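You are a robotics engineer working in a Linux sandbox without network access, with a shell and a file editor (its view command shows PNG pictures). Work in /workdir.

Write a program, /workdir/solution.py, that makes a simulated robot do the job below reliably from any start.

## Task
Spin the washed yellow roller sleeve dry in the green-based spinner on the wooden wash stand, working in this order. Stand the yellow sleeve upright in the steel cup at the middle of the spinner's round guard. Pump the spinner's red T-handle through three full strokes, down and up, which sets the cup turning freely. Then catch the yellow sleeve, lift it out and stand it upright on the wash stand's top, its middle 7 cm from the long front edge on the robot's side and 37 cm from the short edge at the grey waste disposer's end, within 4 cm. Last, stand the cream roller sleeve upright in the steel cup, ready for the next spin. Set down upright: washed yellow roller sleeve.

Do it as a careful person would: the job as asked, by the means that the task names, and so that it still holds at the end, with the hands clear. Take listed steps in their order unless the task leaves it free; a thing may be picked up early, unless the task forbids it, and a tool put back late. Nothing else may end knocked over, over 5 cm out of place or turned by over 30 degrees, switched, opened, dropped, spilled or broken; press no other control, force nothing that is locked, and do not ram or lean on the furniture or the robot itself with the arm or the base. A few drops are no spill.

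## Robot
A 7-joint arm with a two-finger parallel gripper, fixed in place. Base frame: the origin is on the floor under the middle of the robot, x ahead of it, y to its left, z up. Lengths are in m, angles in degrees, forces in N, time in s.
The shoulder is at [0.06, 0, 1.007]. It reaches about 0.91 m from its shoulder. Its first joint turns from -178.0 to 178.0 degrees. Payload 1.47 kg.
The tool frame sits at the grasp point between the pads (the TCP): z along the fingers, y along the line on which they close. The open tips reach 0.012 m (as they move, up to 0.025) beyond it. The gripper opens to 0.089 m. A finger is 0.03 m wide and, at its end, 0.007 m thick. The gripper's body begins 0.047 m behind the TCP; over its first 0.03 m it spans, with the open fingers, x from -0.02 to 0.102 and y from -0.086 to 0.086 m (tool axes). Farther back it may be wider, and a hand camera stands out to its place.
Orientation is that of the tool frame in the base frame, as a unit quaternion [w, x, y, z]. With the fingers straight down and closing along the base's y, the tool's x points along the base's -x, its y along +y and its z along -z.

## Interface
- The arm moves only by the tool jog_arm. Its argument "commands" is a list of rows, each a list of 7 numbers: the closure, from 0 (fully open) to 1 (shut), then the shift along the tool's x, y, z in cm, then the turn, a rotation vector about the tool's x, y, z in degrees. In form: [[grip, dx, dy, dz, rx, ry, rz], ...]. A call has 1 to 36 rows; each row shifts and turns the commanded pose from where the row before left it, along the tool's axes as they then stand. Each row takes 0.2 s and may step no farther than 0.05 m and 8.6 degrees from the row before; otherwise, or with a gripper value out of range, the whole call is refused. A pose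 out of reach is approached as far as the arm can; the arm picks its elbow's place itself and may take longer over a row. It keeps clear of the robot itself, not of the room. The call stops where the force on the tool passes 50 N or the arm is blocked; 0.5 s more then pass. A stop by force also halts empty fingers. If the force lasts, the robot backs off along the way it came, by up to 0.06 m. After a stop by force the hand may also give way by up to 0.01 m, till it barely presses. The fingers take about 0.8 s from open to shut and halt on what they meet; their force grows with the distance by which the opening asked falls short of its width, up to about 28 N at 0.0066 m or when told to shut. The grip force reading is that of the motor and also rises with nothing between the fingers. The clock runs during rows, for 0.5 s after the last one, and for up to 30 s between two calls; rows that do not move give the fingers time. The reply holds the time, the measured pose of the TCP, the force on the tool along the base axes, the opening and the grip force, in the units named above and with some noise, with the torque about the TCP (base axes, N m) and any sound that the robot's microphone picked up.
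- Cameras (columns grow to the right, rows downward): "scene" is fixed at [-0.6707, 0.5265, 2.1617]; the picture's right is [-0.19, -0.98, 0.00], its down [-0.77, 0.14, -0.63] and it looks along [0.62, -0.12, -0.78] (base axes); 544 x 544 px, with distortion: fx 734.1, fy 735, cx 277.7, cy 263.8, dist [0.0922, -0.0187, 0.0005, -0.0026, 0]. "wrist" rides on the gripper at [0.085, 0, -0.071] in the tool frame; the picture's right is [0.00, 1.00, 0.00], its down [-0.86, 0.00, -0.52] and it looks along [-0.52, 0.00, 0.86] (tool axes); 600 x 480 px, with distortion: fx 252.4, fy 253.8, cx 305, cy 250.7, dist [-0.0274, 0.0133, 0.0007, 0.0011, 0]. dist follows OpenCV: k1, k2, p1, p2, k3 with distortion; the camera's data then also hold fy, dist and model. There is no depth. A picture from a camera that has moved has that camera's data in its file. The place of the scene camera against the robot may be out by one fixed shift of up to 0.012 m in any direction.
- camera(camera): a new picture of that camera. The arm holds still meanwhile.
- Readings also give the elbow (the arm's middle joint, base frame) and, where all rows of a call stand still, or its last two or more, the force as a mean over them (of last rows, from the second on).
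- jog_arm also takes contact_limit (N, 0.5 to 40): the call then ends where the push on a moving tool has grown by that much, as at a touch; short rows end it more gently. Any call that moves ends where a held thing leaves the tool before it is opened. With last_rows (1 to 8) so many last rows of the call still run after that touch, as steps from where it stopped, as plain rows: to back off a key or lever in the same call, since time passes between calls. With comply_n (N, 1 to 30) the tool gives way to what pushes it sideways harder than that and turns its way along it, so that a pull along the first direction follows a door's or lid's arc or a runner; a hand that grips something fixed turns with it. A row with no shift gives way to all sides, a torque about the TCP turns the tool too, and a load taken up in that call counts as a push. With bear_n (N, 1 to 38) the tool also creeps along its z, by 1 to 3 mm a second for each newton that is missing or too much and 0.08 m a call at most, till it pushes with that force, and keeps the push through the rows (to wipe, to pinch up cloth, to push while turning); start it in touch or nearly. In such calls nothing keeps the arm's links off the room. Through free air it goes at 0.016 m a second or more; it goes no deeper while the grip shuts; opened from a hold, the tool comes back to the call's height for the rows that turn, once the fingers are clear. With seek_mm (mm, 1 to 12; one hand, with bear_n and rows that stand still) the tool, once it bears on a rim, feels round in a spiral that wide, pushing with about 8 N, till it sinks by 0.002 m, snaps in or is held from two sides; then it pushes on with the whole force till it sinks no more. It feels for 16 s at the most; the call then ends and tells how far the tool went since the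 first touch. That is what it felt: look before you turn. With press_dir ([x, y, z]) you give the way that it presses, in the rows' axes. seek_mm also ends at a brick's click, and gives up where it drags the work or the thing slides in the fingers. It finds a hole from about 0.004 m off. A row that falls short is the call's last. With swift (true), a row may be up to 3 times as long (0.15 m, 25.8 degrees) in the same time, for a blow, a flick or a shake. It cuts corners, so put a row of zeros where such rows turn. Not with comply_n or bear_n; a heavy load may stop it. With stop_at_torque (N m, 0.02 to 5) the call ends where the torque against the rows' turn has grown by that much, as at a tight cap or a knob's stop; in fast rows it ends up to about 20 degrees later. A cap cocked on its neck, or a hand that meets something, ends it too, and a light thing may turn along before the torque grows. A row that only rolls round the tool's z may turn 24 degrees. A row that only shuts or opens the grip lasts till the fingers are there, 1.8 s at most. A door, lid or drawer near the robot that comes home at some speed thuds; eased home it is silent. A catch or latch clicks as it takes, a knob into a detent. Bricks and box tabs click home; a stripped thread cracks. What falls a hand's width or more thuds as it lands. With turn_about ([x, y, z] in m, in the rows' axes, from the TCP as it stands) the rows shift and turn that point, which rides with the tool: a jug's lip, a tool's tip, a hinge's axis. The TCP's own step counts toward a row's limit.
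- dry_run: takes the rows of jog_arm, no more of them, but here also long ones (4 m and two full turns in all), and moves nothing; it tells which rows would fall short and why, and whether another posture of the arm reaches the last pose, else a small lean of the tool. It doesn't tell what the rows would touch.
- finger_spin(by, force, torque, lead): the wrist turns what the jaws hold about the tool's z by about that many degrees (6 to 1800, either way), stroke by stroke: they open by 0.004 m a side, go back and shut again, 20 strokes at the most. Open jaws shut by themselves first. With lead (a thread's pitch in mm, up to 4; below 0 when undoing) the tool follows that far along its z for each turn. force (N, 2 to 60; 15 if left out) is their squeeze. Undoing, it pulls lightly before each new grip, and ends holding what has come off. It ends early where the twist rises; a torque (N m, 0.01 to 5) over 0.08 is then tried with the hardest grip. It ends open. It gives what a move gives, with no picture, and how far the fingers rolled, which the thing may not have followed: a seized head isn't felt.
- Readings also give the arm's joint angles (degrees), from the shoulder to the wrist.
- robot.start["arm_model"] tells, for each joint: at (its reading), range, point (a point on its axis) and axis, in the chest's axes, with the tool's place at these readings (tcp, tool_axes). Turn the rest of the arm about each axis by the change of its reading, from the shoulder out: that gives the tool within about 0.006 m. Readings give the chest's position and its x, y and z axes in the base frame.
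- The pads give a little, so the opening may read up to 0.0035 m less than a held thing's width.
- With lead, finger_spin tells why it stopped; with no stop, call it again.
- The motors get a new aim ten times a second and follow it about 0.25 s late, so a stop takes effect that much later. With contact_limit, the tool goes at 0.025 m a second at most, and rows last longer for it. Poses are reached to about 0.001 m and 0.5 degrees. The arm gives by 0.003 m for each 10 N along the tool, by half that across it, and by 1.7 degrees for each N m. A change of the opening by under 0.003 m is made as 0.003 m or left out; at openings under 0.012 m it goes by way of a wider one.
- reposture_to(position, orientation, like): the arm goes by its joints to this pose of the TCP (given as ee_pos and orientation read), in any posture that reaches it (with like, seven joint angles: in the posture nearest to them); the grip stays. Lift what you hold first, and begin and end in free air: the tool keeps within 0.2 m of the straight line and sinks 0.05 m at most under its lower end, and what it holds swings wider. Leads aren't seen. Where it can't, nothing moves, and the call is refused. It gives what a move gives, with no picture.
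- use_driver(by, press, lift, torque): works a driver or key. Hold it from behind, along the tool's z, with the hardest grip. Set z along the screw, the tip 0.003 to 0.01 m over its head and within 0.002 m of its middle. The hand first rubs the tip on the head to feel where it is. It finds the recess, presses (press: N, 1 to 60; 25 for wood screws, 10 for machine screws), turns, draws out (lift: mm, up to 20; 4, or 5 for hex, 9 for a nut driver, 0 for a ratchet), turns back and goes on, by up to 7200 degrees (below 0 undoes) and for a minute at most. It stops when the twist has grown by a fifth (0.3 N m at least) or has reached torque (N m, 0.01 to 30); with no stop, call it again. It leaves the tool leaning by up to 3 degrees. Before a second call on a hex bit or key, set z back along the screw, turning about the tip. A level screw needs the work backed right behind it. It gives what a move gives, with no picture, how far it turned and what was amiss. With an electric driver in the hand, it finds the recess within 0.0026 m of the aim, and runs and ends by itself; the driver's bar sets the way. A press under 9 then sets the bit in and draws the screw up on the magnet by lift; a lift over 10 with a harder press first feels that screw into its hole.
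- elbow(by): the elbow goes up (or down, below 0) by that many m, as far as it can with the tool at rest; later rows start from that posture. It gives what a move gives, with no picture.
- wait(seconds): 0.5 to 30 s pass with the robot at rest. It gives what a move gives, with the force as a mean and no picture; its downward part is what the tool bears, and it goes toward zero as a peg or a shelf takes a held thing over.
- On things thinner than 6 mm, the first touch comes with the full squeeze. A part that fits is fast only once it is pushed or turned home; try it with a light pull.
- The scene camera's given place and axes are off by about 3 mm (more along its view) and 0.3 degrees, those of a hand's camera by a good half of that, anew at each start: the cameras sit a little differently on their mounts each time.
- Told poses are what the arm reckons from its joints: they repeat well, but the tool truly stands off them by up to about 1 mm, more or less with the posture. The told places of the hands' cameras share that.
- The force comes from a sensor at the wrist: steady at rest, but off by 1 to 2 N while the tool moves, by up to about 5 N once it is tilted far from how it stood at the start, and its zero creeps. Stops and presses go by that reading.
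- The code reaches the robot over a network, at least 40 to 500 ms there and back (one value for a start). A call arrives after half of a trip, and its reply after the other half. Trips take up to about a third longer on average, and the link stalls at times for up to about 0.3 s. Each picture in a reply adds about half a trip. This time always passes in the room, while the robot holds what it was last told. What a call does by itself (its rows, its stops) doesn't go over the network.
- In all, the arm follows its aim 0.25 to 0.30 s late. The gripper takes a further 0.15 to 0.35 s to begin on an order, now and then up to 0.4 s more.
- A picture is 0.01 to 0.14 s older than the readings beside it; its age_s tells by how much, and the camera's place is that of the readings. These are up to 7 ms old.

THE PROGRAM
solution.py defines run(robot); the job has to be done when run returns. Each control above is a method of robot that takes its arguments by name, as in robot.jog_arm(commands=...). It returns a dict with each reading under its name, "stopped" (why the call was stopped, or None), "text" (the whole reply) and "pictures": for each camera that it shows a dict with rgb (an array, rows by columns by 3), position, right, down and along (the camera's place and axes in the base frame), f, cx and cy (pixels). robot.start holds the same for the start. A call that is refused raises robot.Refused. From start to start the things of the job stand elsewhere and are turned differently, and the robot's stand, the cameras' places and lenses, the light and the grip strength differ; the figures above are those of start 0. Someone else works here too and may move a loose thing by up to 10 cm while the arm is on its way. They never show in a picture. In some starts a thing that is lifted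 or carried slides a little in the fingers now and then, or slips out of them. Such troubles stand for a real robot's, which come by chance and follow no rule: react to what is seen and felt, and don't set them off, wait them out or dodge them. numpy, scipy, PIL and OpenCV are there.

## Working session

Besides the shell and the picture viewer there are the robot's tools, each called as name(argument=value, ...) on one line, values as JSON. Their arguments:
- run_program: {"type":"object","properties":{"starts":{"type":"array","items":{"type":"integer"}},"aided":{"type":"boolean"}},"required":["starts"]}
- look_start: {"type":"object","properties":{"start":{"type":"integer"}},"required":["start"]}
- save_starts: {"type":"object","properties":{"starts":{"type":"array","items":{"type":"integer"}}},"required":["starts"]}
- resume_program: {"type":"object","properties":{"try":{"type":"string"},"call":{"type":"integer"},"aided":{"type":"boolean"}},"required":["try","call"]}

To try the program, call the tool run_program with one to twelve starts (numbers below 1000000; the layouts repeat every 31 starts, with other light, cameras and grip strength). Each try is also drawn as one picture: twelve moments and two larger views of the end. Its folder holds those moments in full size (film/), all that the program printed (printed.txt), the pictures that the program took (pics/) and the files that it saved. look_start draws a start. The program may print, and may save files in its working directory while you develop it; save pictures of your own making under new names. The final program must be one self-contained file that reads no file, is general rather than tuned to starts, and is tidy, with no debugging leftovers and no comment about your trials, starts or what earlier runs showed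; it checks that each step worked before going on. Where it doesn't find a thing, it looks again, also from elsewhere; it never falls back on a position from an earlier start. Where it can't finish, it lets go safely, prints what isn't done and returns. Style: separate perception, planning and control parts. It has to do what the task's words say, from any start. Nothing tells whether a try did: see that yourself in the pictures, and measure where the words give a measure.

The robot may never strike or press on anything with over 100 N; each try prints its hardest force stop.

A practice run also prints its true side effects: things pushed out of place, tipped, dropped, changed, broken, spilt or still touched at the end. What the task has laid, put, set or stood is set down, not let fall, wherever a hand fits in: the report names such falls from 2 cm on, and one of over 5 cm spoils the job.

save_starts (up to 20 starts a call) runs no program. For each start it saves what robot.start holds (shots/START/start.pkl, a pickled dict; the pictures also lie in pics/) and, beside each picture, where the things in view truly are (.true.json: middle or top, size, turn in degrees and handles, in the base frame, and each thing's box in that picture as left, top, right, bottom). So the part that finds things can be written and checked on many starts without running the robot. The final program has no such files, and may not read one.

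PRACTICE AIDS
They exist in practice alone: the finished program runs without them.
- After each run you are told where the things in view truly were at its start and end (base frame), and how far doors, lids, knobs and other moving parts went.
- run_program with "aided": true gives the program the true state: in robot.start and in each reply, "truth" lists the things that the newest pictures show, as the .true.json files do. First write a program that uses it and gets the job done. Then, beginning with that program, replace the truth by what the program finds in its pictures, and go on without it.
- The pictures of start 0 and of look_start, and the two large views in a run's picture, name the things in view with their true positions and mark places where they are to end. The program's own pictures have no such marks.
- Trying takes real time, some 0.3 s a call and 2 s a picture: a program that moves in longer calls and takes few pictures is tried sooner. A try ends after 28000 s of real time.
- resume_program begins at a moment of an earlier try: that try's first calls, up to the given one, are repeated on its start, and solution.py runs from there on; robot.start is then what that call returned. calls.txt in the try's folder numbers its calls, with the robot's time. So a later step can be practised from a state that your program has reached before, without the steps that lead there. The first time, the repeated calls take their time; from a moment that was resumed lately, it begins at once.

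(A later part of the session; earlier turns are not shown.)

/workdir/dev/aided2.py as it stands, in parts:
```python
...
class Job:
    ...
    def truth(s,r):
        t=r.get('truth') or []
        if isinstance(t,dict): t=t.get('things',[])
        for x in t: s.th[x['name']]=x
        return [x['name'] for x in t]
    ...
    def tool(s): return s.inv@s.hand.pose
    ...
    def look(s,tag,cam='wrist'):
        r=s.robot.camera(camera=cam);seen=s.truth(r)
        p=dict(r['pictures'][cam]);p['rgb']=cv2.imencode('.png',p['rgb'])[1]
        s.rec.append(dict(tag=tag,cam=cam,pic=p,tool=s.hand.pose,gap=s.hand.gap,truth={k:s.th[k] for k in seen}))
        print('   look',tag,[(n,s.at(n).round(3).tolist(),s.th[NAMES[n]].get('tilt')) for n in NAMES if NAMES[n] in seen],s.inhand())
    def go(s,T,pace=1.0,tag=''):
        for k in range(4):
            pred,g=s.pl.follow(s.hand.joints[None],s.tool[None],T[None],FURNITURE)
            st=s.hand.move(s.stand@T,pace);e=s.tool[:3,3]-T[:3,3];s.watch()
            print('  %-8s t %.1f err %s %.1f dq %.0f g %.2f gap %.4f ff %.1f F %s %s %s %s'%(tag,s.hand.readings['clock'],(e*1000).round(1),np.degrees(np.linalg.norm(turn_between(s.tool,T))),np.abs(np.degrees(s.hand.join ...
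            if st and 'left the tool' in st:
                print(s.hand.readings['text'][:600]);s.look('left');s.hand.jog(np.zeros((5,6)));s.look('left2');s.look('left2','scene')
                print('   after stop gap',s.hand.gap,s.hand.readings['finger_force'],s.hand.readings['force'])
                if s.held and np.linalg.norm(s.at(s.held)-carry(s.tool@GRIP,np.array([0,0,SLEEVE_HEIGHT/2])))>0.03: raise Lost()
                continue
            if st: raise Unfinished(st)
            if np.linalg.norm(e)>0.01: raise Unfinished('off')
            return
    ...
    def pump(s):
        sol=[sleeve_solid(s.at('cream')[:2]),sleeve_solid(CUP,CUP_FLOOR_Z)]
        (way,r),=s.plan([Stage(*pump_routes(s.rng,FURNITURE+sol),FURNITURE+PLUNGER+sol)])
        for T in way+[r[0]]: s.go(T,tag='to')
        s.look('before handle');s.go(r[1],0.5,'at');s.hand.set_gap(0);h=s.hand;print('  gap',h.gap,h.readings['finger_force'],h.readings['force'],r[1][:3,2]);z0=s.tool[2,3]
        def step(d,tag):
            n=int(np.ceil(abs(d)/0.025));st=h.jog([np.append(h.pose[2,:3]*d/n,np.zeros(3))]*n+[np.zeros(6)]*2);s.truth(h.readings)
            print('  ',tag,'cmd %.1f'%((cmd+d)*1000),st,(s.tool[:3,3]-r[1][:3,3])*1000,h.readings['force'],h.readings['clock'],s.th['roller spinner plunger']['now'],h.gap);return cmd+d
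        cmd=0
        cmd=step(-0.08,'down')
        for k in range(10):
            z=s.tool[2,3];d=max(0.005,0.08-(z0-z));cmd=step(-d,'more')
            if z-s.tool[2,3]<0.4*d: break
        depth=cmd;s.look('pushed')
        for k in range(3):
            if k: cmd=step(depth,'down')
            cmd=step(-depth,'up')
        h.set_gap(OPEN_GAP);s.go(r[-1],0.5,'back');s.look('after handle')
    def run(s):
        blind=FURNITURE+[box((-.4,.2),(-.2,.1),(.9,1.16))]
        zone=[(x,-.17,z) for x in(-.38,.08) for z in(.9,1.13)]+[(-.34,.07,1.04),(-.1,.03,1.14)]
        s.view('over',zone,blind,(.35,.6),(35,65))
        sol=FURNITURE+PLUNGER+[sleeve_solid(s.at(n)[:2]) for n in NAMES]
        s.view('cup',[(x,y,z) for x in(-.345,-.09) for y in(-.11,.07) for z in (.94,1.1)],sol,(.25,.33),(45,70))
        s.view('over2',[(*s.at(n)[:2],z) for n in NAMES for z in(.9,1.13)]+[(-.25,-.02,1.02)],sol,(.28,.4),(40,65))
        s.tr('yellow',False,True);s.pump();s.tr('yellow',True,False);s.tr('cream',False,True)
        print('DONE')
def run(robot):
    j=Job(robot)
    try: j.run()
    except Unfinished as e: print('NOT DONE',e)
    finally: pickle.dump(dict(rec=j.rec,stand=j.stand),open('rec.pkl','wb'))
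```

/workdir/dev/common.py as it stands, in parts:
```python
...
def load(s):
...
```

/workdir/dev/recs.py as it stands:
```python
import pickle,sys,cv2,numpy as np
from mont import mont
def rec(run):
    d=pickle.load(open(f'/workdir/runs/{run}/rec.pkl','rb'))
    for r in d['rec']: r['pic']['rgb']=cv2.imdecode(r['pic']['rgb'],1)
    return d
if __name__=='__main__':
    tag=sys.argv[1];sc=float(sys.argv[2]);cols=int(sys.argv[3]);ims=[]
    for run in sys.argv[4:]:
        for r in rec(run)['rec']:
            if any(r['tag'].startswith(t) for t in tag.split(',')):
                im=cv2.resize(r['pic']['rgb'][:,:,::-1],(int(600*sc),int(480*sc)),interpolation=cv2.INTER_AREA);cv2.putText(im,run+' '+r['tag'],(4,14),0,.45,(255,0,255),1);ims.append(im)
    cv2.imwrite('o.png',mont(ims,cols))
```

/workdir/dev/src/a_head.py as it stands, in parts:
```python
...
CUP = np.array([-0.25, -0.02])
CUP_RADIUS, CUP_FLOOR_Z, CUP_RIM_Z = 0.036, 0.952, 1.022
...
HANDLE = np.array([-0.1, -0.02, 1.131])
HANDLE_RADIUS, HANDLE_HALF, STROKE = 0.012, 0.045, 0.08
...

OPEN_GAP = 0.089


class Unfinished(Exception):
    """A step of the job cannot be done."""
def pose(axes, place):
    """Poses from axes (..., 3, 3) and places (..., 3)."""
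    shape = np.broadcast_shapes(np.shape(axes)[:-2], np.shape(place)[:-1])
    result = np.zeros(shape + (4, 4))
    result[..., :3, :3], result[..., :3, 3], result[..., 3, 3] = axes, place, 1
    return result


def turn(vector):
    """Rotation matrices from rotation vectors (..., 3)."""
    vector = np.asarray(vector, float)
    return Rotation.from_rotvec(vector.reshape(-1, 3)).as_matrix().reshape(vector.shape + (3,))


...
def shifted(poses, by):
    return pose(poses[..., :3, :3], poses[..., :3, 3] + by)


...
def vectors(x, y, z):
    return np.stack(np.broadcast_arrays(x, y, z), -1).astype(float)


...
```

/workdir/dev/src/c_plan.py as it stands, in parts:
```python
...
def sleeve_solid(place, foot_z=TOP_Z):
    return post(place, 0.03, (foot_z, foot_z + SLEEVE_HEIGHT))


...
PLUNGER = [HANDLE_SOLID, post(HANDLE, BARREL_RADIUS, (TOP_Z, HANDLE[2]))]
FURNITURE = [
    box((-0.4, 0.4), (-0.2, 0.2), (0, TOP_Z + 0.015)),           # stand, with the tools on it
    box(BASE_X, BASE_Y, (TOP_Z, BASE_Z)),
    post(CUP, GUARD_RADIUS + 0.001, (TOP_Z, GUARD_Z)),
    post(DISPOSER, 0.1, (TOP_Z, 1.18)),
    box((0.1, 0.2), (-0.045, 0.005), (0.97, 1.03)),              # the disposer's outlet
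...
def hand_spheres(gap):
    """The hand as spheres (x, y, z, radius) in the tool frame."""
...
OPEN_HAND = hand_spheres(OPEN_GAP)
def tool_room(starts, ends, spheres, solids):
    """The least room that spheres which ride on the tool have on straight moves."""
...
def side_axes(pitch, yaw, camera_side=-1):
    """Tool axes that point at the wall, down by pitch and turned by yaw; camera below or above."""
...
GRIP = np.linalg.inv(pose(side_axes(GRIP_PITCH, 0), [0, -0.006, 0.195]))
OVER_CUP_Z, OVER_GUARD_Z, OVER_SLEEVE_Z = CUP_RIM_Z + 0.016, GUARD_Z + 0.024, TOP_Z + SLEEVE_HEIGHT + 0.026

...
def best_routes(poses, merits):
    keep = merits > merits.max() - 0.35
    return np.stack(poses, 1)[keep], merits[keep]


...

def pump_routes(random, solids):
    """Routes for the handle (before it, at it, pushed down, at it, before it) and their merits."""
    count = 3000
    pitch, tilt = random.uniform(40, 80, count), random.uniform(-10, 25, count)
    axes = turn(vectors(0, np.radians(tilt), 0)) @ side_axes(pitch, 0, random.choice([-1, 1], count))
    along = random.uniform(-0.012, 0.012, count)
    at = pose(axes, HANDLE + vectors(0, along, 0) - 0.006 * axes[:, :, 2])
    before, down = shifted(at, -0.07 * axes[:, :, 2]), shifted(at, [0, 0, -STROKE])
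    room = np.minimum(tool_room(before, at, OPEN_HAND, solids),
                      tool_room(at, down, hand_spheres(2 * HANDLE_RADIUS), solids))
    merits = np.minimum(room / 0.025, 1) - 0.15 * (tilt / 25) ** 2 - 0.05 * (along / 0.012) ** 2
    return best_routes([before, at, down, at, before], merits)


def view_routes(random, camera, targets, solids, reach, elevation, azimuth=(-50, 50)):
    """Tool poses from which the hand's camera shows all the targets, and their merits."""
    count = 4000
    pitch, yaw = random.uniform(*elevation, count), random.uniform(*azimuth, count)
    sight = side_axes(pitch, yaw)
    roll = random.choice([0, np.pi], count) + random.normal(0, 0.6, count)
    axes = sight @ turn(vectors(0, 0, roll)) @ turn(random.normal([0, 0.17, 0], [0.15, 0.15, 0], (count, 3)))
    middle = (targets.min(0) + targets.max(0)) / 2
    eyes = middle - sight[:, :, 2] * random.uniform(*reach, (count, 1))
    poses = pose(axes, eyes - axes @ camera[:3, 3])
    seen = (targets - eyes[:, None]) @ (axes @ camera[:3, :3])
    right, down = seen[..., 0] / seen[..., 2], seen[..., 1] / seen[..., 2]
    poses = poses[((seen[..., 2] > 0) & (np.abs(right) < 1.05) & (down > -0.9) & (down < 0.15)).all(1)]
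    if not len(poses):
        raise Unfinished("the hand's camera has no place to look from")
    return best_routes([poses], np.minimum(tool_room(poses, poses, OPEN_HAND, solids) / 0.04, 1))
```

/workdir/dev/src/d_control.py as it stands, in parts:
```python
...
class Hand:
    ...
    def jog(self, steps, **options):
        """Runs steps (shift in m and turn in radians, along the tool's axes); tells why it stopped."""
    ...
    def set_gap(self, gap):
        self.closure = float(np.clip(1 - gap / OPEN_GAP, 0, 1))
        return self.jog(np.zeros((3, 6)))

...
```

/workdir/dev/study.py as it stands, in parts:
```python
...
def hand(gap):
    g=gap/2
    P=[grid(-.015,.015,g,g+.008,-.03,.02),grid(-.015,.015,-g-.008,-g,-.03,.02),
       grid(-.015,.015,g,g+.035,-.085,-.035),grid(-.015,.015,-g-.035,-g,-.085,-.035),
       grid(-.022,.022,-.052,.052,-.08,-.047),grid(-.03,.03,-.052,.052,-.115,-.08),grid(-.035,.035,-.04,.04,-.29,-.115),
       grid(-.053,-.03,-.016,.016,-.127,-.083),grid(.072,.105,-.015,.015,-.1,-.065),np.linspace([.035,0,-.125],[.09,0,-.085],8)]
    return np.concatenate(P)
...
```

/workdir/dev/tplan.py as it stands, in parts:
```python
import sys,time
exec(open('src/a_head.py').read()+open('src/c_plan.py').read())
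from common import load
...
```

View /workdir/dev/o.png

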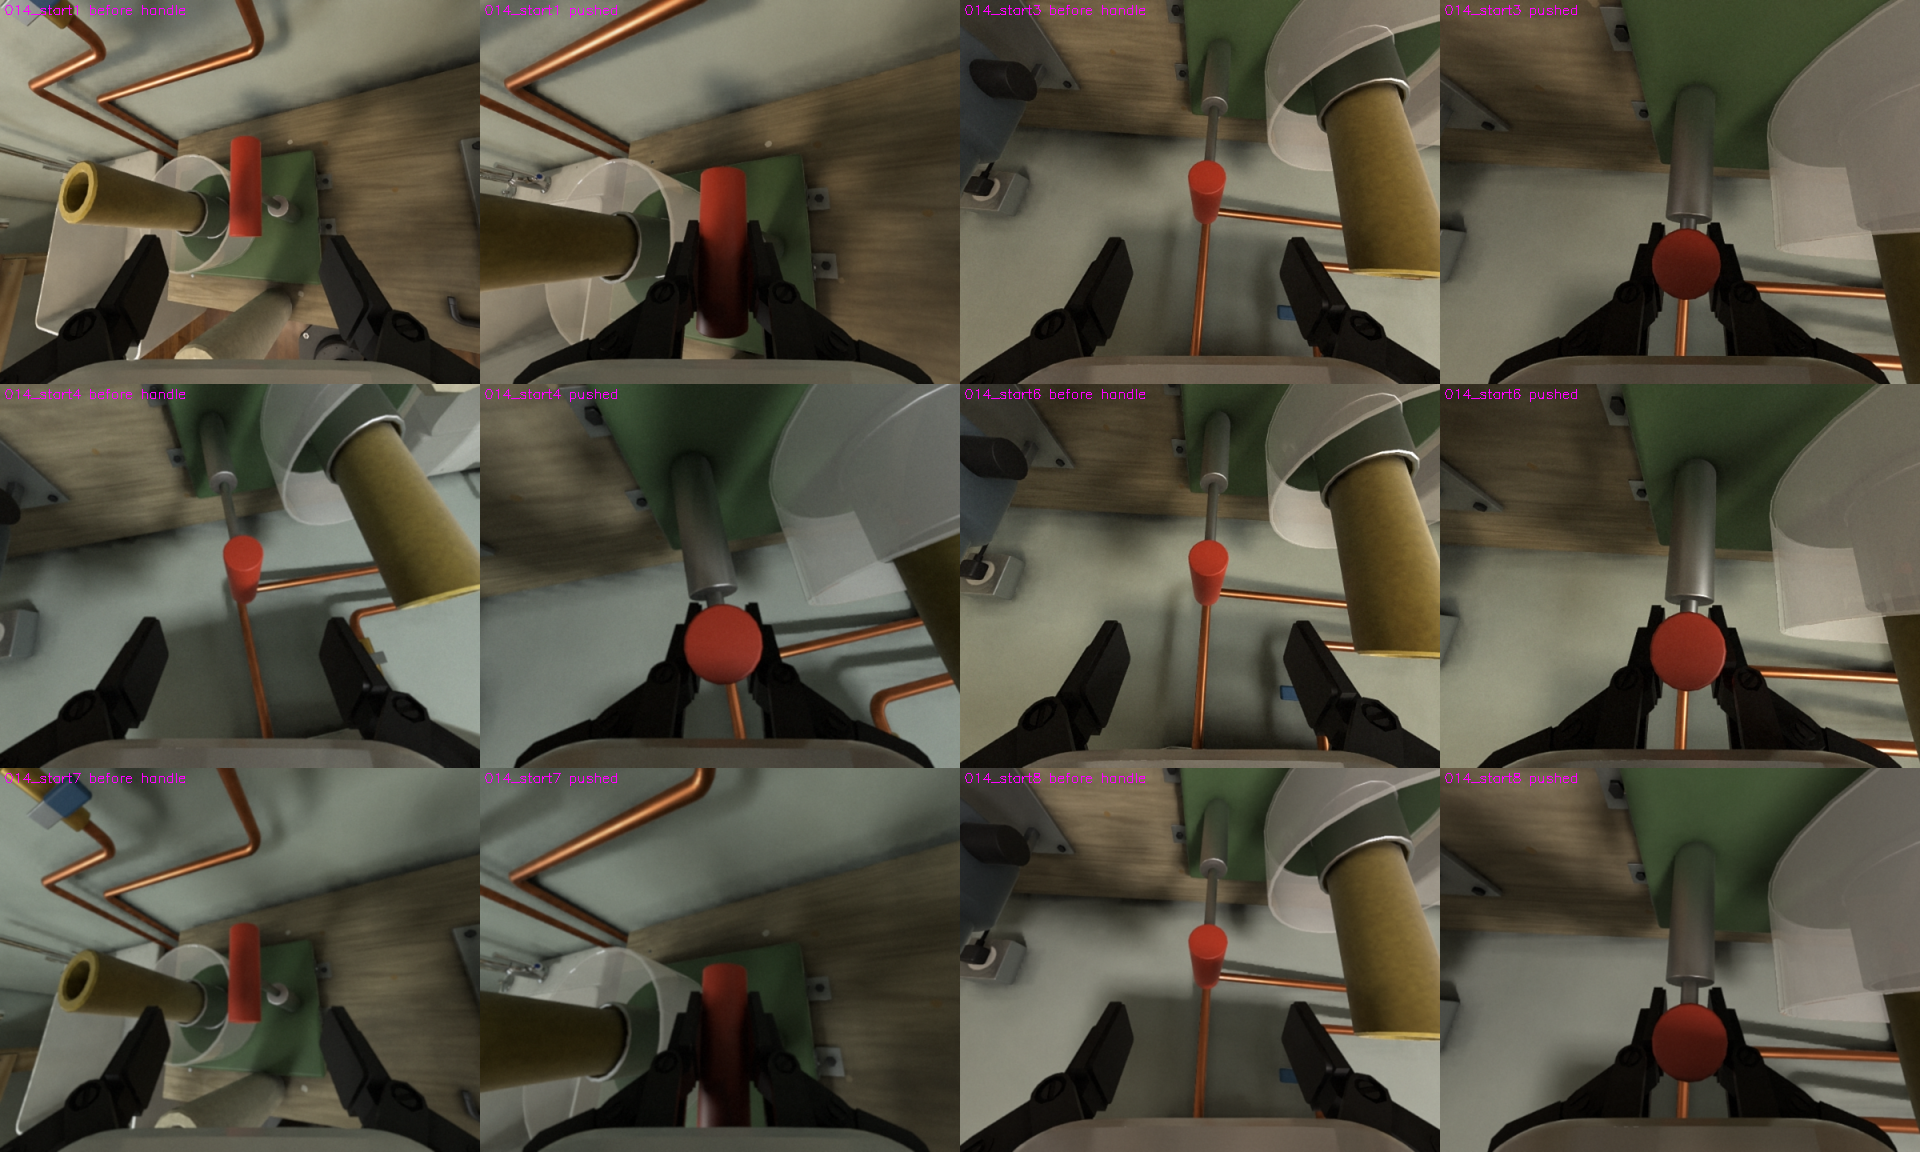

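```bash
cd /workdir/dev && cat tplan.py && python - <<'EOF'
import re
s=open('src/c_plan.py').read()
a=s.index('def pump_routes');b=s.index('def view_routes')
s=s[:a]+'''def pump_routes(random, solids):
    """Routes that push the handle with the shut fingertips, which lie across it, and their merits.

    The poses are: before it, over it, pushed down, over it and before it.
    """
    count = 3000
    pitch, tilt = random.uniform(45, 80, count), np.radians(random.uniform(-8, 14, count))
    side, along = random.choice([-1, 1], count), random.uniform(-0.025, 0.01, count)
    axes = turn(vectors(0, tilt, 0)) @ side_axes(pitch, 0) @ turn(vectors(0, 0, side * np.pi / 2))
    lowest_edge = (axes @ vectors(0, -side * FINGER_THICKNESS, FINGER_REACH)[..., None])[..., 0]
    contact = HANDLE + vectors(HANDLE_RADIUS * np.sin(tilt), along, HANDLE_RADIUS * np.cos(tilt))
    over = pose(axes, contact - lowest_edge + [0, 0, HOVER])
    before, down = shifted(over, -0.05 * axes[:, :, 2]), shifted(over, [0, 0, -HOVER - STROKE])
    room = np.min([tool_room(before, before, OPEN_HAND, solids + PLUNGER),
                   tool_room(before, over, hand_spheres(0), solids),
                   tool_room(over, down, hand_spheres(0), solids)], 0)
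    merits = np.minimum(room / 0.025, 1) - 0.15 * (tilt / 0.25) ** 2 - 0.05 * ((along + 0.008) / 0.018) ** 2
    return best_routes([before, over, down, over, before], merits)


'''+s[b:]
s=s.replace("OVER_CUP_Z, OVER_GUARD_Z, OVER_SLEEVE_Z =","HOVER = 0.01\nOVER_CUP_Z, OVER_GUARD_Z, OVER_SLEEVE_Z =")
open('src/c_plan.py','w').write(s)
s=open('src/a_head.py').read()
s=s.replace("OPEN_GAP = 0.089\n","OPEN_GAP, FINGER_REACH, FINGER_THICKNESS = 0.089, 0.025, 0.007\n")
open('src/a_head.py','w').write(s)
EOF
python - <<'EOF'
exec(open('/workdir/dev/src/a_head.py').read());exec(open('/workdir/dev/src/c_plan.py').read())
r,m=pump_routes(np.random.default_rng(0),FURNITURE+[sleeve_solid(CUP,CUP_FLOOR_Z),sleeve_solid((-.1,-.14))])
np.set_printoptions(precision=3,suppress=True)
for k in np.argsort(-m)[:3]:
    T=r[k,1];print(m[k],T[:3],[ (T@[0,y,.025,1])[:3] for y in(-.007,.007)])
EOF
```

```text
import sys,time
exec(open('src/a_head.py').read()+open('src/c_plan.py').read())
from common import load
from kin import rot_of
np.set_printoptions(precision=3,suppress=True,linewidth=170)
for s in map(int,sys.argv[1:]):
    d,th,R,c=load(s);stand=pose(R,c);inv=np.linalg.inv(stand)
    ye,cr=[carry(inv,np.array(th[n]['centre']))[:2] for n in ('washed roller sleeve','roller sleeve')]
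    arm=Arm(d);P=Planner(arm,stand);q=np.radians(d['joint angles']);T=inv@pose(rot_of(d['orientation']),d['ee_pos'])
    print('start',s,'shoulder',carry(inv,arm.points[0]),'yellow',ye,'cream',cr)
    fix=FURNITURE+PLUNGER;Y,C,K,G=sleeve_solid(ye),sleeve_solid(cr),sleeve_solid(CUP,CUP_FLOOR_Z),sleeve_solid(GOAL)
    rng=P.random
    def rev(r): return r[0][:,::-1],r[1]
    for name,mk in (('in',lambda:[Stage(*table_routes(rng,ye,fix+[C]),fix+[C,Y]),Stage(*rev(cup_routes(rng,fix+[C])),fix+[C],GRIP)]),
                    ('pump',lambda:[Stage(*pump_routes(rng,FURNITURE+[C,K]),fix+[C,K])]),
                    ('out',lambda:[Stage(*cup_routes(rng,fix+[C]),fix+[C,K]),Stage(*rev(table_routes(rng,GOAL,fix+[C])),fix+[C],GRIP)]),
                    ('cream',lambda:[Stage(*table_routes(rng,cr,fix+[G]),fix+[C,G]),Stage(*rev(cup_routes(rng,fix+[G])),fix+[G],GRIP)])):
        t=time.time();st=mk();t1=time.time()
        try: steps=P.plan(q,T,st)
        except Unfinished: print('  ',name,'FAIL');continue
        t2=time.time()
        qq=q[None];g=1
        for (way,route),S in zip(steps,st):
          for x in way+list(route):
            qq,gg=P.follow(qq,T[None],x[None],S.solids);T=x;g=min(g,gg[0])
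        q=qq[0]
        print('   %-5s t %.1f %4.1f vias %-6s rounds %2d grade %.2f cost %4.1f arm %.2f'%(name,t1-t,t2-t1,[len(w) for w,_ in steps],*P.info,g),np.array([S.merits.max() for S in st]),np.degrees(q).round())
-0.2616729454499069 [[ 1.     0.014  0.026 -0.101]
 [-0.    -0.882  0.472 -0.03 ]
 [ 0.03  -0.472 -0.881  1.178]] [array([-0.101, -0.012,  1.16 ]), array([-0.1  , -0.024,  1.153])]
-0.2639400494955861 [[-1.    -0.007  0.013 -0.101]
 [-0.     0.877  0.48  -0.03 ]
 [-0.014  0.48  -0.877  1.178]] [array([-0.1  , -0.024,  1.153]), array([-0.1  , -0.012,  1.16 ])]
-0.2645697861849036 [[ 0.999  0.024  0.046 -0.102]
 [-0.    -0.881  0.473 -0.03 ]
 [ 0.052 -0.472 -0.88   1.178]] [array([-0.101, -0.012,  1.16 ]), array([-0.101, -0.024,  1.153])]
```

```bash
cd /workdir/dev && cat > t3.py <<'EOF'
exec(open('/workdir/dev/src/a_head.py').read());exec(open('/workdir/dev/src/c_plan.py').read())
np.set_printoptions(precision=3,suppress=True,linewidth=200)
def ev(pitch,tilt,roll,along,cream,yaw=0):
    axes=turn([0,np.radians(tilt),0])@side_axes(pitch,yaw)@turn([0,0,np.radians(roll)])
    c=[axes@[x,y,.025] for x in(0,) for y in(-.007,.007)] if abs(roll)==90 else [axes@[x,0,.025] for x in(-.015,.015)]
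    e=min(c,key=lambda v:v[2]);over=pose(axes,HANDLE+[0,along,.012+.01]-e)[None];down=shifted(over,[0,0,-.09])
    h=hand_spheres(0)
    return [tool_room(over,down,h,s)[0] for s in (FURNITURE,[sleeve_solid(cream)],[sleeve_solid(CUP,CUP_FLOOR_Z)])]
for roll in (90,-90,0,180):
  for along in (-.025,0):
    for tilt in (0,12):
      print(roll,along,tilt,*[np.array(ev(p,tilt,roll,along,(-.1,-.14)))*1000//1 for p in (45,52,60,68,75)])
EOF
python t3.py; python - <<'EOF'
import sys;sys.path.insert(0,'/workdir/dev')
from common import *
for s in range(31):
    d,th,R,c=load(s);print(s,[((np.array(th[n]['centre'])-c)@R)[:2].round(3).tolist() for n in ('washed roller sleeve','roller sleeve')],((np.array([.06,0,0])-c)@R)[:2].round(2))
EOF
```

```text
90 -0.025 0 [ 50. -25.  63.] [ 44. -23.  54.] [ 23. -21.  44.] [  6. -11.  34.] [-14.   0.  26.]
90 -0.025 12 [ 52. -27.  74.] [ 45. -23.  68.] [ 26. -23.  60.] [  8. -11.  52.] [-12.   0.  46.]
90 0 0 [ 44. -25.  43.] [ 27. -15.  35.] [ 9. -9. 27.] [-14.   4.  19.] [-33.  17.  14.]
90 0 12 [ 46. -27.  56.] [ 29. -15.  51.] [ 12. -11.  45.] [-12.   4.  40.] [-33.  17.  37.]
-90 -0.025 0 [ 50. -25. 102.] [ 44. -23.  94.] [ 23. -21.  85.] [  6. -11.  76.] [-14.   0.  70.]
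-90 -0.025 12 [ 52. -27. 107.] [ 45. -23. 106.] [ 26. -23. 104.] [  8. -11.  98.] [-12.   0.  94.]
-90 0 0 [ 44. -25.  85.] [ 27. -15.  79.] [ 9. -9. 72.] [-14.   4.  66.] [-33.  17.  62.]
-90 0 12 [ 46. -27. 102.] [ 29. -15.  98.] [ 12. -11.  93.] [-12.   4.  89.] [-33.  17.  87.]
0 -0.025 0 [ 45. -19.  87.] [ 29. -21.  79.] [ 16. -21.  71.] [ -1. -14.  63.] [-22.  -1.  57.]
0 -0.025 12 [ 48. -18. 101.] [ 32. -21.  96.] [ 19. -21.  90.] [  1. -15.  84.] [-19.  -3.  80.]
0 0 0 [ 31. -21.  71.] [ 20. -21.  65.] [  2. -21.  58.] [-21. -14.  53.] [-41.  -1.  51.]
0 0 12 [ 33. -21.  87.] [ 23. -21.  83.] [  4. -21.  79.] [-18. -15.  76.] [-41.  -3.  74.]
180 -0.025 0 [ 13. -18.  87.] [14. -6. 79.] [17.  6. 71.] [-1. 16. 63.] [-22.  25.  57.]
180 -0.025 12 [ 17. -20. 101.] [17. -8. 96.] [21.  4. 90.] [ 1. 14. 84.] [-19.  24.  80.]
180 0 0 [ 13. -18.  71.] [14. -6. 65.] [ 2.  7. 58.] [-21.  22.  53.] [-41.  36.  51.]
180 0 12 [ 17. -20.  87.] [17. -8. 83.] [ 4.  7. 79.] [-18.  23.  76.] [-41.  37.  74.]
0 [[0.047, -0.156], [-0.074, -0.175]] [ 0.1  -0.54]
1 [[-0.022, -0.166], [-0.143, -0.177]] [ 0.   -0.64]
2 [[0.021, -0.17], [-0.276, -0.174]] [-0.25 -0.49]
3 [[-0.008, -0.147], [-0.255, -0.161]] [ 0.15 -0.59]
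4 [[0.028, -0.178], [-0.171, -0.161]] [-0.19 -0.67]
5 [[-0.021, -0.139], [-0.314, -0.173]] [ 0.   -0.54]
6 [[-0.045, -0.173], [-0.189, -0.18]] [-0.05 -0.59]
7 [[-0.001, -0.131], [-0.159, -0.157]] [-0.23 -0.53]
8 [[-0.025, -0.134], [-0.232, -0.164]] [ 0.02 -0.54]
9 [[-0.031, -0.154], [-0.251, -0.166]] [-0.05 -0.64]
10 [[-0.208, -0.169], [-0.375, -0.155]] [ 0.01 -0.47]
11 [[0.006, -0.134], [-0.188, -0.157]] [-0.15 -0.69]
12 [[-0.005, -0.166], [-0.127, -0.158]] [-0.03 -0.49]
13 [[-0.124, -0.158], [-0.309, -0.165]] [-0.08 -0.54]
14 [[-0.008, -0.166], [-0.224, -0.165]] [-0.18 -0.64]
15 [[-0.066, -0.159], [-0.264, -0.174]] [-0.04 -0.62]
16 [[-0.18, -0.169], [-0.366, -0.155]] [-0.2  -0.54]
17 [[-0.061, -0.159], [-0.173, -0.157]] [ 0.11 -0.47]
18 [[-0.054, -0.159], [-0.284, -0.163]] [-0.18 -0.64]
19 [[-0.181, -0.17], [-0.355, -0.16]] [-0.14 -0.62]
20 [[-0.017, -0.151], [-0.273, -0.16]] [-0.14 -0.62]
21 [[0.024, -0.167], [-0.267, -0.171]] [-0.28 -0.58]
22 [[-0.013, -0.129], [-0.112, -0.164]] [ 0.1  -0.54]
23 [[0.042, -0.168], [-0.142, -0.156]] [-0.2  -0.64]
24 [[-0.036, -0.175], [-0.154, -0.162]] [-0.28 -0.58]
25 [[0.022, -0.163], [-0.166, -0.168]] [-0.09 -0.62]
26 [[-0.012, -0.125], [-0.116, -0.161]] [-0.2  -0.64]
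27 [[0.01, -0.144], [-0.222, -0.16]] [ 0.05 -0.59]
28 [[0.04, -0.161], [-0.101, -0.174]] [-0.14 -0.67]
29 [[-0.214, -0.161], [-0.376, -0.156]] [-0.25 -0.49]
30 [[-0.179, -0.17], [-0.281, -0.17]] [-0.23 -0.69]
```

```bash
cd /workdir/dev && python - <<'EOF'
s=open('src/c_plan.py').read()
a=s.index('def pump_routes');b=s.index('def view_routes')
s=s[:a]+'''def pump_routes(random, solids):
    """Routes that push the handle with the level edge of the shut fingertips, and their merits.

    The poses are: before it, over it, pushed down, over it and before it.
    """
    count = 3000
    pitch, yaw = random.uniform(35, 75, count), random.uniform(-45, 50, count)
    side, along = random.choice([-1, 1], count), random.uniform(-0.025, 0.015, count)
    axes = side_axes(pitch, yaw) @ turn(vectors(0, 0, side * np.pi / 2))
    lowest_edge = (axes @ vectors(0, -side * FINGER_THICKNESS, FINGER_REACH)[..., None])[..., 0]
    over = pose(axes, HANDLE + vectors(0, along, HANDLE_RADIUS + HOVER) - lowest_edge)
    before, down = shifted(over, -0.05 * axes[:, :, 2]), shifted(over, [0, 0, -HOVER - STROKE])
    room = np.min([tool_room(before, before, OPEN_HAND, solids + PLUNGER),
                   tool_room(before, over, hand_spheres(0), solids),
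                   tool_room(over, down, hand_spheres(0), solids)], 0)
    merits = (np.minimum(room / 0.025, 1) - 0.15 * (yaw / 50) ** 2 - 0.05 * ((along + 0.005) / 0.02) ** 2
              - 0.1 * ((75 - pitch) / 40) ** 2)
    return best_routes([before, over, down, over, before], merits)


'''+s[b:]
open('src/c_plan.py','w').write(s)
EOF
export OMP_NUM_THREADS=1 OPENBLAS_NUM_THREADS=1
python - <<'EOF'
exec(open('/workdir/dev/src/a_head.py').read());exec(open('/workdir/dev/src/c_plan.py').read())
np.set_printoptions(precision=3,suppress=True)
for cr in [(-.3,-.16),(-.17,-.16),(-.13,-.16),(-.1,-.16),(-.1,-.14),(-.074,-.175),(-.04,-.15),(0,-.15)]:
  r,m=pump_routes(np.random.default_rng(0),FURNITURE+[sleeve_solid(CUP,CUP_FLOOR_Z),sleeve_solid(cr)])
  k=np.argmax(m);T=r[k,1];print(cr,len(m),m[k],T[:3,2],T[:3,0],T[:3,3])
EOF
(python tplan.py $(seq 0 15) > o1.txt &  python tplan.py $(seq 16 30) > o2.txt; wait); cat o1.txt o2.txt | grep -E "pump|FAIL"
```

```text
(-0.3, -0.16) 739 0.9265748455837595 [ 0.085  0.727 -0.681] [ 0.993 -0.116 -0.   ] [-0.102 -0.046  1.175]
(-0.17, -0.16) 214 0.9060623823749474 [-0.251  0.698 -0.67 ] [ 0.941  0.339 -0.   ] [-0.095 -0.042  1.175]
(-0.13, -0.16) 107 0.7998788646289599 [-0.54   0.598 -0.592] [ 0.743  0.67  -0.   ] [-0.089 -0.035  1.173]
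(-0.1, -0.16) 32 0.719070066502074 [-0.584  0.547 -0.6  ] [ 0.684  0.73  -0.   ] [-0.088 -0.018  1.174]
(-0.1, -0.14) 127 0.35710649927016264 [-0.562  0.509 -0.652] [ 0.671  0.742 -0.   ] [-0.089 -0.015  1.175]
(-0.074, -0.175) 128 0.7373927608036792 [-0.584  0.547 -0.6  ] [ 0.684  0.73  -0.   ] [-0.088 -0.018  1.174]
(-0.04, -0.15) 124 0.6527392072452258 [ 0.069  0.713 -0.698] [-0.995  0.096 -0.   ] [-0.101 -0.023  1.175]
(0, -0.15) 224 0.9219552998366111 [ 0.097  0.752 -0.652] [-0.992  0.128 -0.   ] [-0.102 -0.042  1.175]
   pump  t 0.1  1.4 vias [1]    rounds  8 grade 0.74 cost  7.8 arm 1.00 [0.727] [ 72. -22. -12. 119.  26.  41.  48.]
   pump  t 0.1  0.4 vias [2]    rounds  2 grade 0.84 cost 10.0 arm 1.00 [0.876] [126. -35. -63. 114. -27.  33.  85.]
   pump  t 0.1  0.3 vias [1]    rounds  1 grade 0.97 cost  5.6 arm 1.00 [0.929] [ 84. -62. -41. 134. -50.  47. -72.]
   pump  t 0.1  0.3 vias [0]    rounds  1 grade 0.95 cost  4.2 arm 1.00 [0.932] [ 60. -16.  14. 118. -28.  31. -49.]
   pump  t 0.1  0.4 vias [1]    rounds  1 grade 0.92 cost  6.3 arm 1.00 [0.913] [-127.  -50.   64.   99.   96.   92.   15.]
   pump  t 0.1  0.3 vias [0]    rounds  1 grade 0.97 cost  3.6 arm 1.00 [0.929] [ 81. -35. -14. 130. -37.  42. -51.]
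   pump  t 0.1  0.3 vias [0]    rounds  1 grade 0.89 cost  3.4 arm 1.00 [0.932] [ 56. -25.  -3. 127. -19.  28. -67.]
   pump  t 0.1  0.4 vias [1]    rounds  1 grade 0.95 cost  6.9 arm 1.00 [0.869] [119. -34. -50. 117.  22.  53.  26.]
   pump  t 0.1  0.4 vias [1]    rounds  1 grade 0.93 cost  5.6 arm 1.00 [0.928] [  8. -42. -34. 132. -32.  33. -77.]
   pump  t 0.1  0.3 vias [0]    rounds  1 grade 0.97 cost  4.3 arm 1.00 [0.929] [ 37. -18.  12. 122.   3.  24. -89.]
   pump  t 0.1  0.3 vias [0]    rounds  1 grade 0.95 cost  3.6 arm 1.00 [0.932] [ 30. -51.  -8. 142. -29.  39. -60.]
   pump  t 0.1  0.3 vias [1]    rounds  1 grade 0.94 cost  7.9 arm 1.00 [0.925] [ 31.  -5.   3. 105.  38.  39.  40.]
   pump  t 0.1  0.9 vias [1]    rounds  5 grade 0.78 cost  7.6 arm 0.98 [0.796] [-18. -37. -29. 128.  28.  50.  29.]
   pump  t 0.1  0.3 vias [0]    rounds  1 grade 0.97 cost  3.8 arm 1.00 [0.929] [ 32. -62. -39. 128. -71.  70. -41.]
   pump  t 0.1  0.3 vias [0]    rounds  1 grade 0.92 cost  3.7 arm 1.00 [0.932] [ 57. -81. -48.  97. -74.  83. -88.]
   pump  t 0.1  0.3 vias [0]    rounds  1 grade 0.91 cost  3.8 arm 0.91 [0.932] [-44. -27.  40. 122.  51.  32.  48.]
   pump  t 0.1  0.3 vias [0]    rounds  1 grade 0.97 cost  3.4 arm 1.00 [0.929] [ 91. -53. -41. 129. -48.  47. -69.]
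   pump  t 0.1  0.3 vias [1]    rounds  1 grade 0.90 cost  7.4 arm 1.00 [0.903] [ 20. -43.   3. 139.  14.  34.  75.]
   pump  t 0.1  0.3 vias [0]    rounds  1 grade 0.97 cost  3.6 arm 1.00 [0.929] [-71. -17.  17. 120.  10.  24.  84.]
   pump  t 0.1  0.4 vias [0]    rounds  1 grade 0.96 cost  3.7 arm 1.00 [0.932] [-18. -22.  14. 126.   5.  22.  90.]
   pump  t 0.1  0.4 vias [0]    rounds  1 grade 0.96 cost  3.6 arm 1.00 [0.932] [-56. -31.  44. 123.  42.  29.  64.]
   pump  t 0.1  0.4 vias [0]    rounds  1 grade 0.96 cost  3.6 arm 1.00 [0.932] [ 39. -25.  25. 123.  46.  34.  44.]
   in FAIL
   pump  t 0.1  1.0 vias [0]    rounds  4 grade 0.80 cost  6.1 arm 1.00 [0.759] [ 38. -24.  12. 121.  54.  51.  22.]
   pump  t 0.1  0.3 vias [2]    rounds  2 grade 0.83 cost  9.3 arm 1.00 [0.829] [ 32.   1. -16.  96.  52.  66.  11.]
   pump  t 0.1  0.4 vias [1]    rounds  1 grade 0.97 cost  6.4 arm 1.00 [0.858] [ 75.  -5. -24. 101.  52.  68.   8.]
   pump  t 0.1  0.3 vias [1]    rounds  1 grade 0.89 cost  7.5 arm 1.00 [0.91] [ 56. -35. -51. 120. -10.  34.  69.]
   pump  t 0.1  1.0 vias [1]    rounds  4 grade 0.80 cost  8.4 arm 1.00 [0.777] [ 26.   8. -14.  86.  56.  76.   5.]
   pump  t 0.1  0.3 vias [0]    rounds  1 grade 0.94 cost  4.1 arm 0.94 [0.929] [ 47. -18.  21. 116. -36.  41. -33.]
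   pump  t 0.1  0.8 vias [1]    rounds  5 grade 0.79 cost  7.3 arm 1.00 [0.786] [ 95. -48. -81.  89. -14.  53.  47.]
   pump  t 0.1  0.3 vias [0]    rounds  1 grade 0.97 cost  4.0 arm 1.00 [0.929] [ 88. -64. -40. 131. -48.  55. -75.]
   pump  t 0.1  0.3 vias [0]    rounds  1 grade 0.97 cost  3.6 arm 1.00 [0.932] [-19.  -5. -39. 106.  20.  28.  61.]
```

```bash
cd /workdir/dev && python - <<'EOF'
s=open('aided2.py').read()
a=s.index("        s.look('before handle')");b=s.index("    def run(s):")
s=s[:a]+'''        h=s.hand;s.look('before handle');h.set_gap(0);s.go(r[1],0.5,'at');h.jog(np.zeros((3,6)));F0=np.array(h.readings['force']);top=r[1][2,3]-HOVER
        print('  gap',h.gap,h.readings['finger_force'],h.readings['force'],r[1][:3,2])
        def step(ds,tag):
            st=h.jog([np.append(h.pose[2,:3]*d,np.zeros(3)) for d in ds]+[np.zeros(6)]*2);s.truth(h.readings)
            print('  ',tag,'cmd %.1f'%((cmd+sum(ds))*1000),st,((s.tool[:3,3]-r[1][:3,3]+[0,0,HOVER])*1000).round(1),((h.readings['force']-F0)@s.stand[:3,:3]).round(1),h.readings['clock'],s.th['roller spinner plunger']['now'],h.gap)
            if st: raise Unfinished(st)
            return cmd+sum(ds)
        def rows(d,size): n=int(np.ceil(abs(d)/size));return [d/n]*n
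        cmd=HOVER;depth=STROKE
        for k in range(3):
            cmd=step(([HOVER-cmd,0] if k else [])+rows(-HOVER-.002,.006)+rows(-(depth-.022),.02)+[-.01,-.006,-.004],'down')
            if k==0:
              for j in range(10):
                z=s.tool[2,3];d=max(0.005,STROKE-(top-z));cmd=step(rows(-d,.006),'more')
                if z-s.tool[2,3]<0.4*d: break
              depth=-cmd;s.look('pushed')
            cmd=step(rows(-.004-cmd,.025),'up')
        cmd=step([HOVER-cmd],'off')
        s.go(r[-1],0.5,'back');h.set_gap(OPEN_GAP);s.look('after handle')
'''+s[b:]
s=s.replace("print(s.hand.readings['text'][:600]);","")
open('aided2.py','w').write(s)
EOF
cat src/a_head.py src/c_plan.py src/d_control.py aided2.py > ../solution.py
```

```text
(no output)
```

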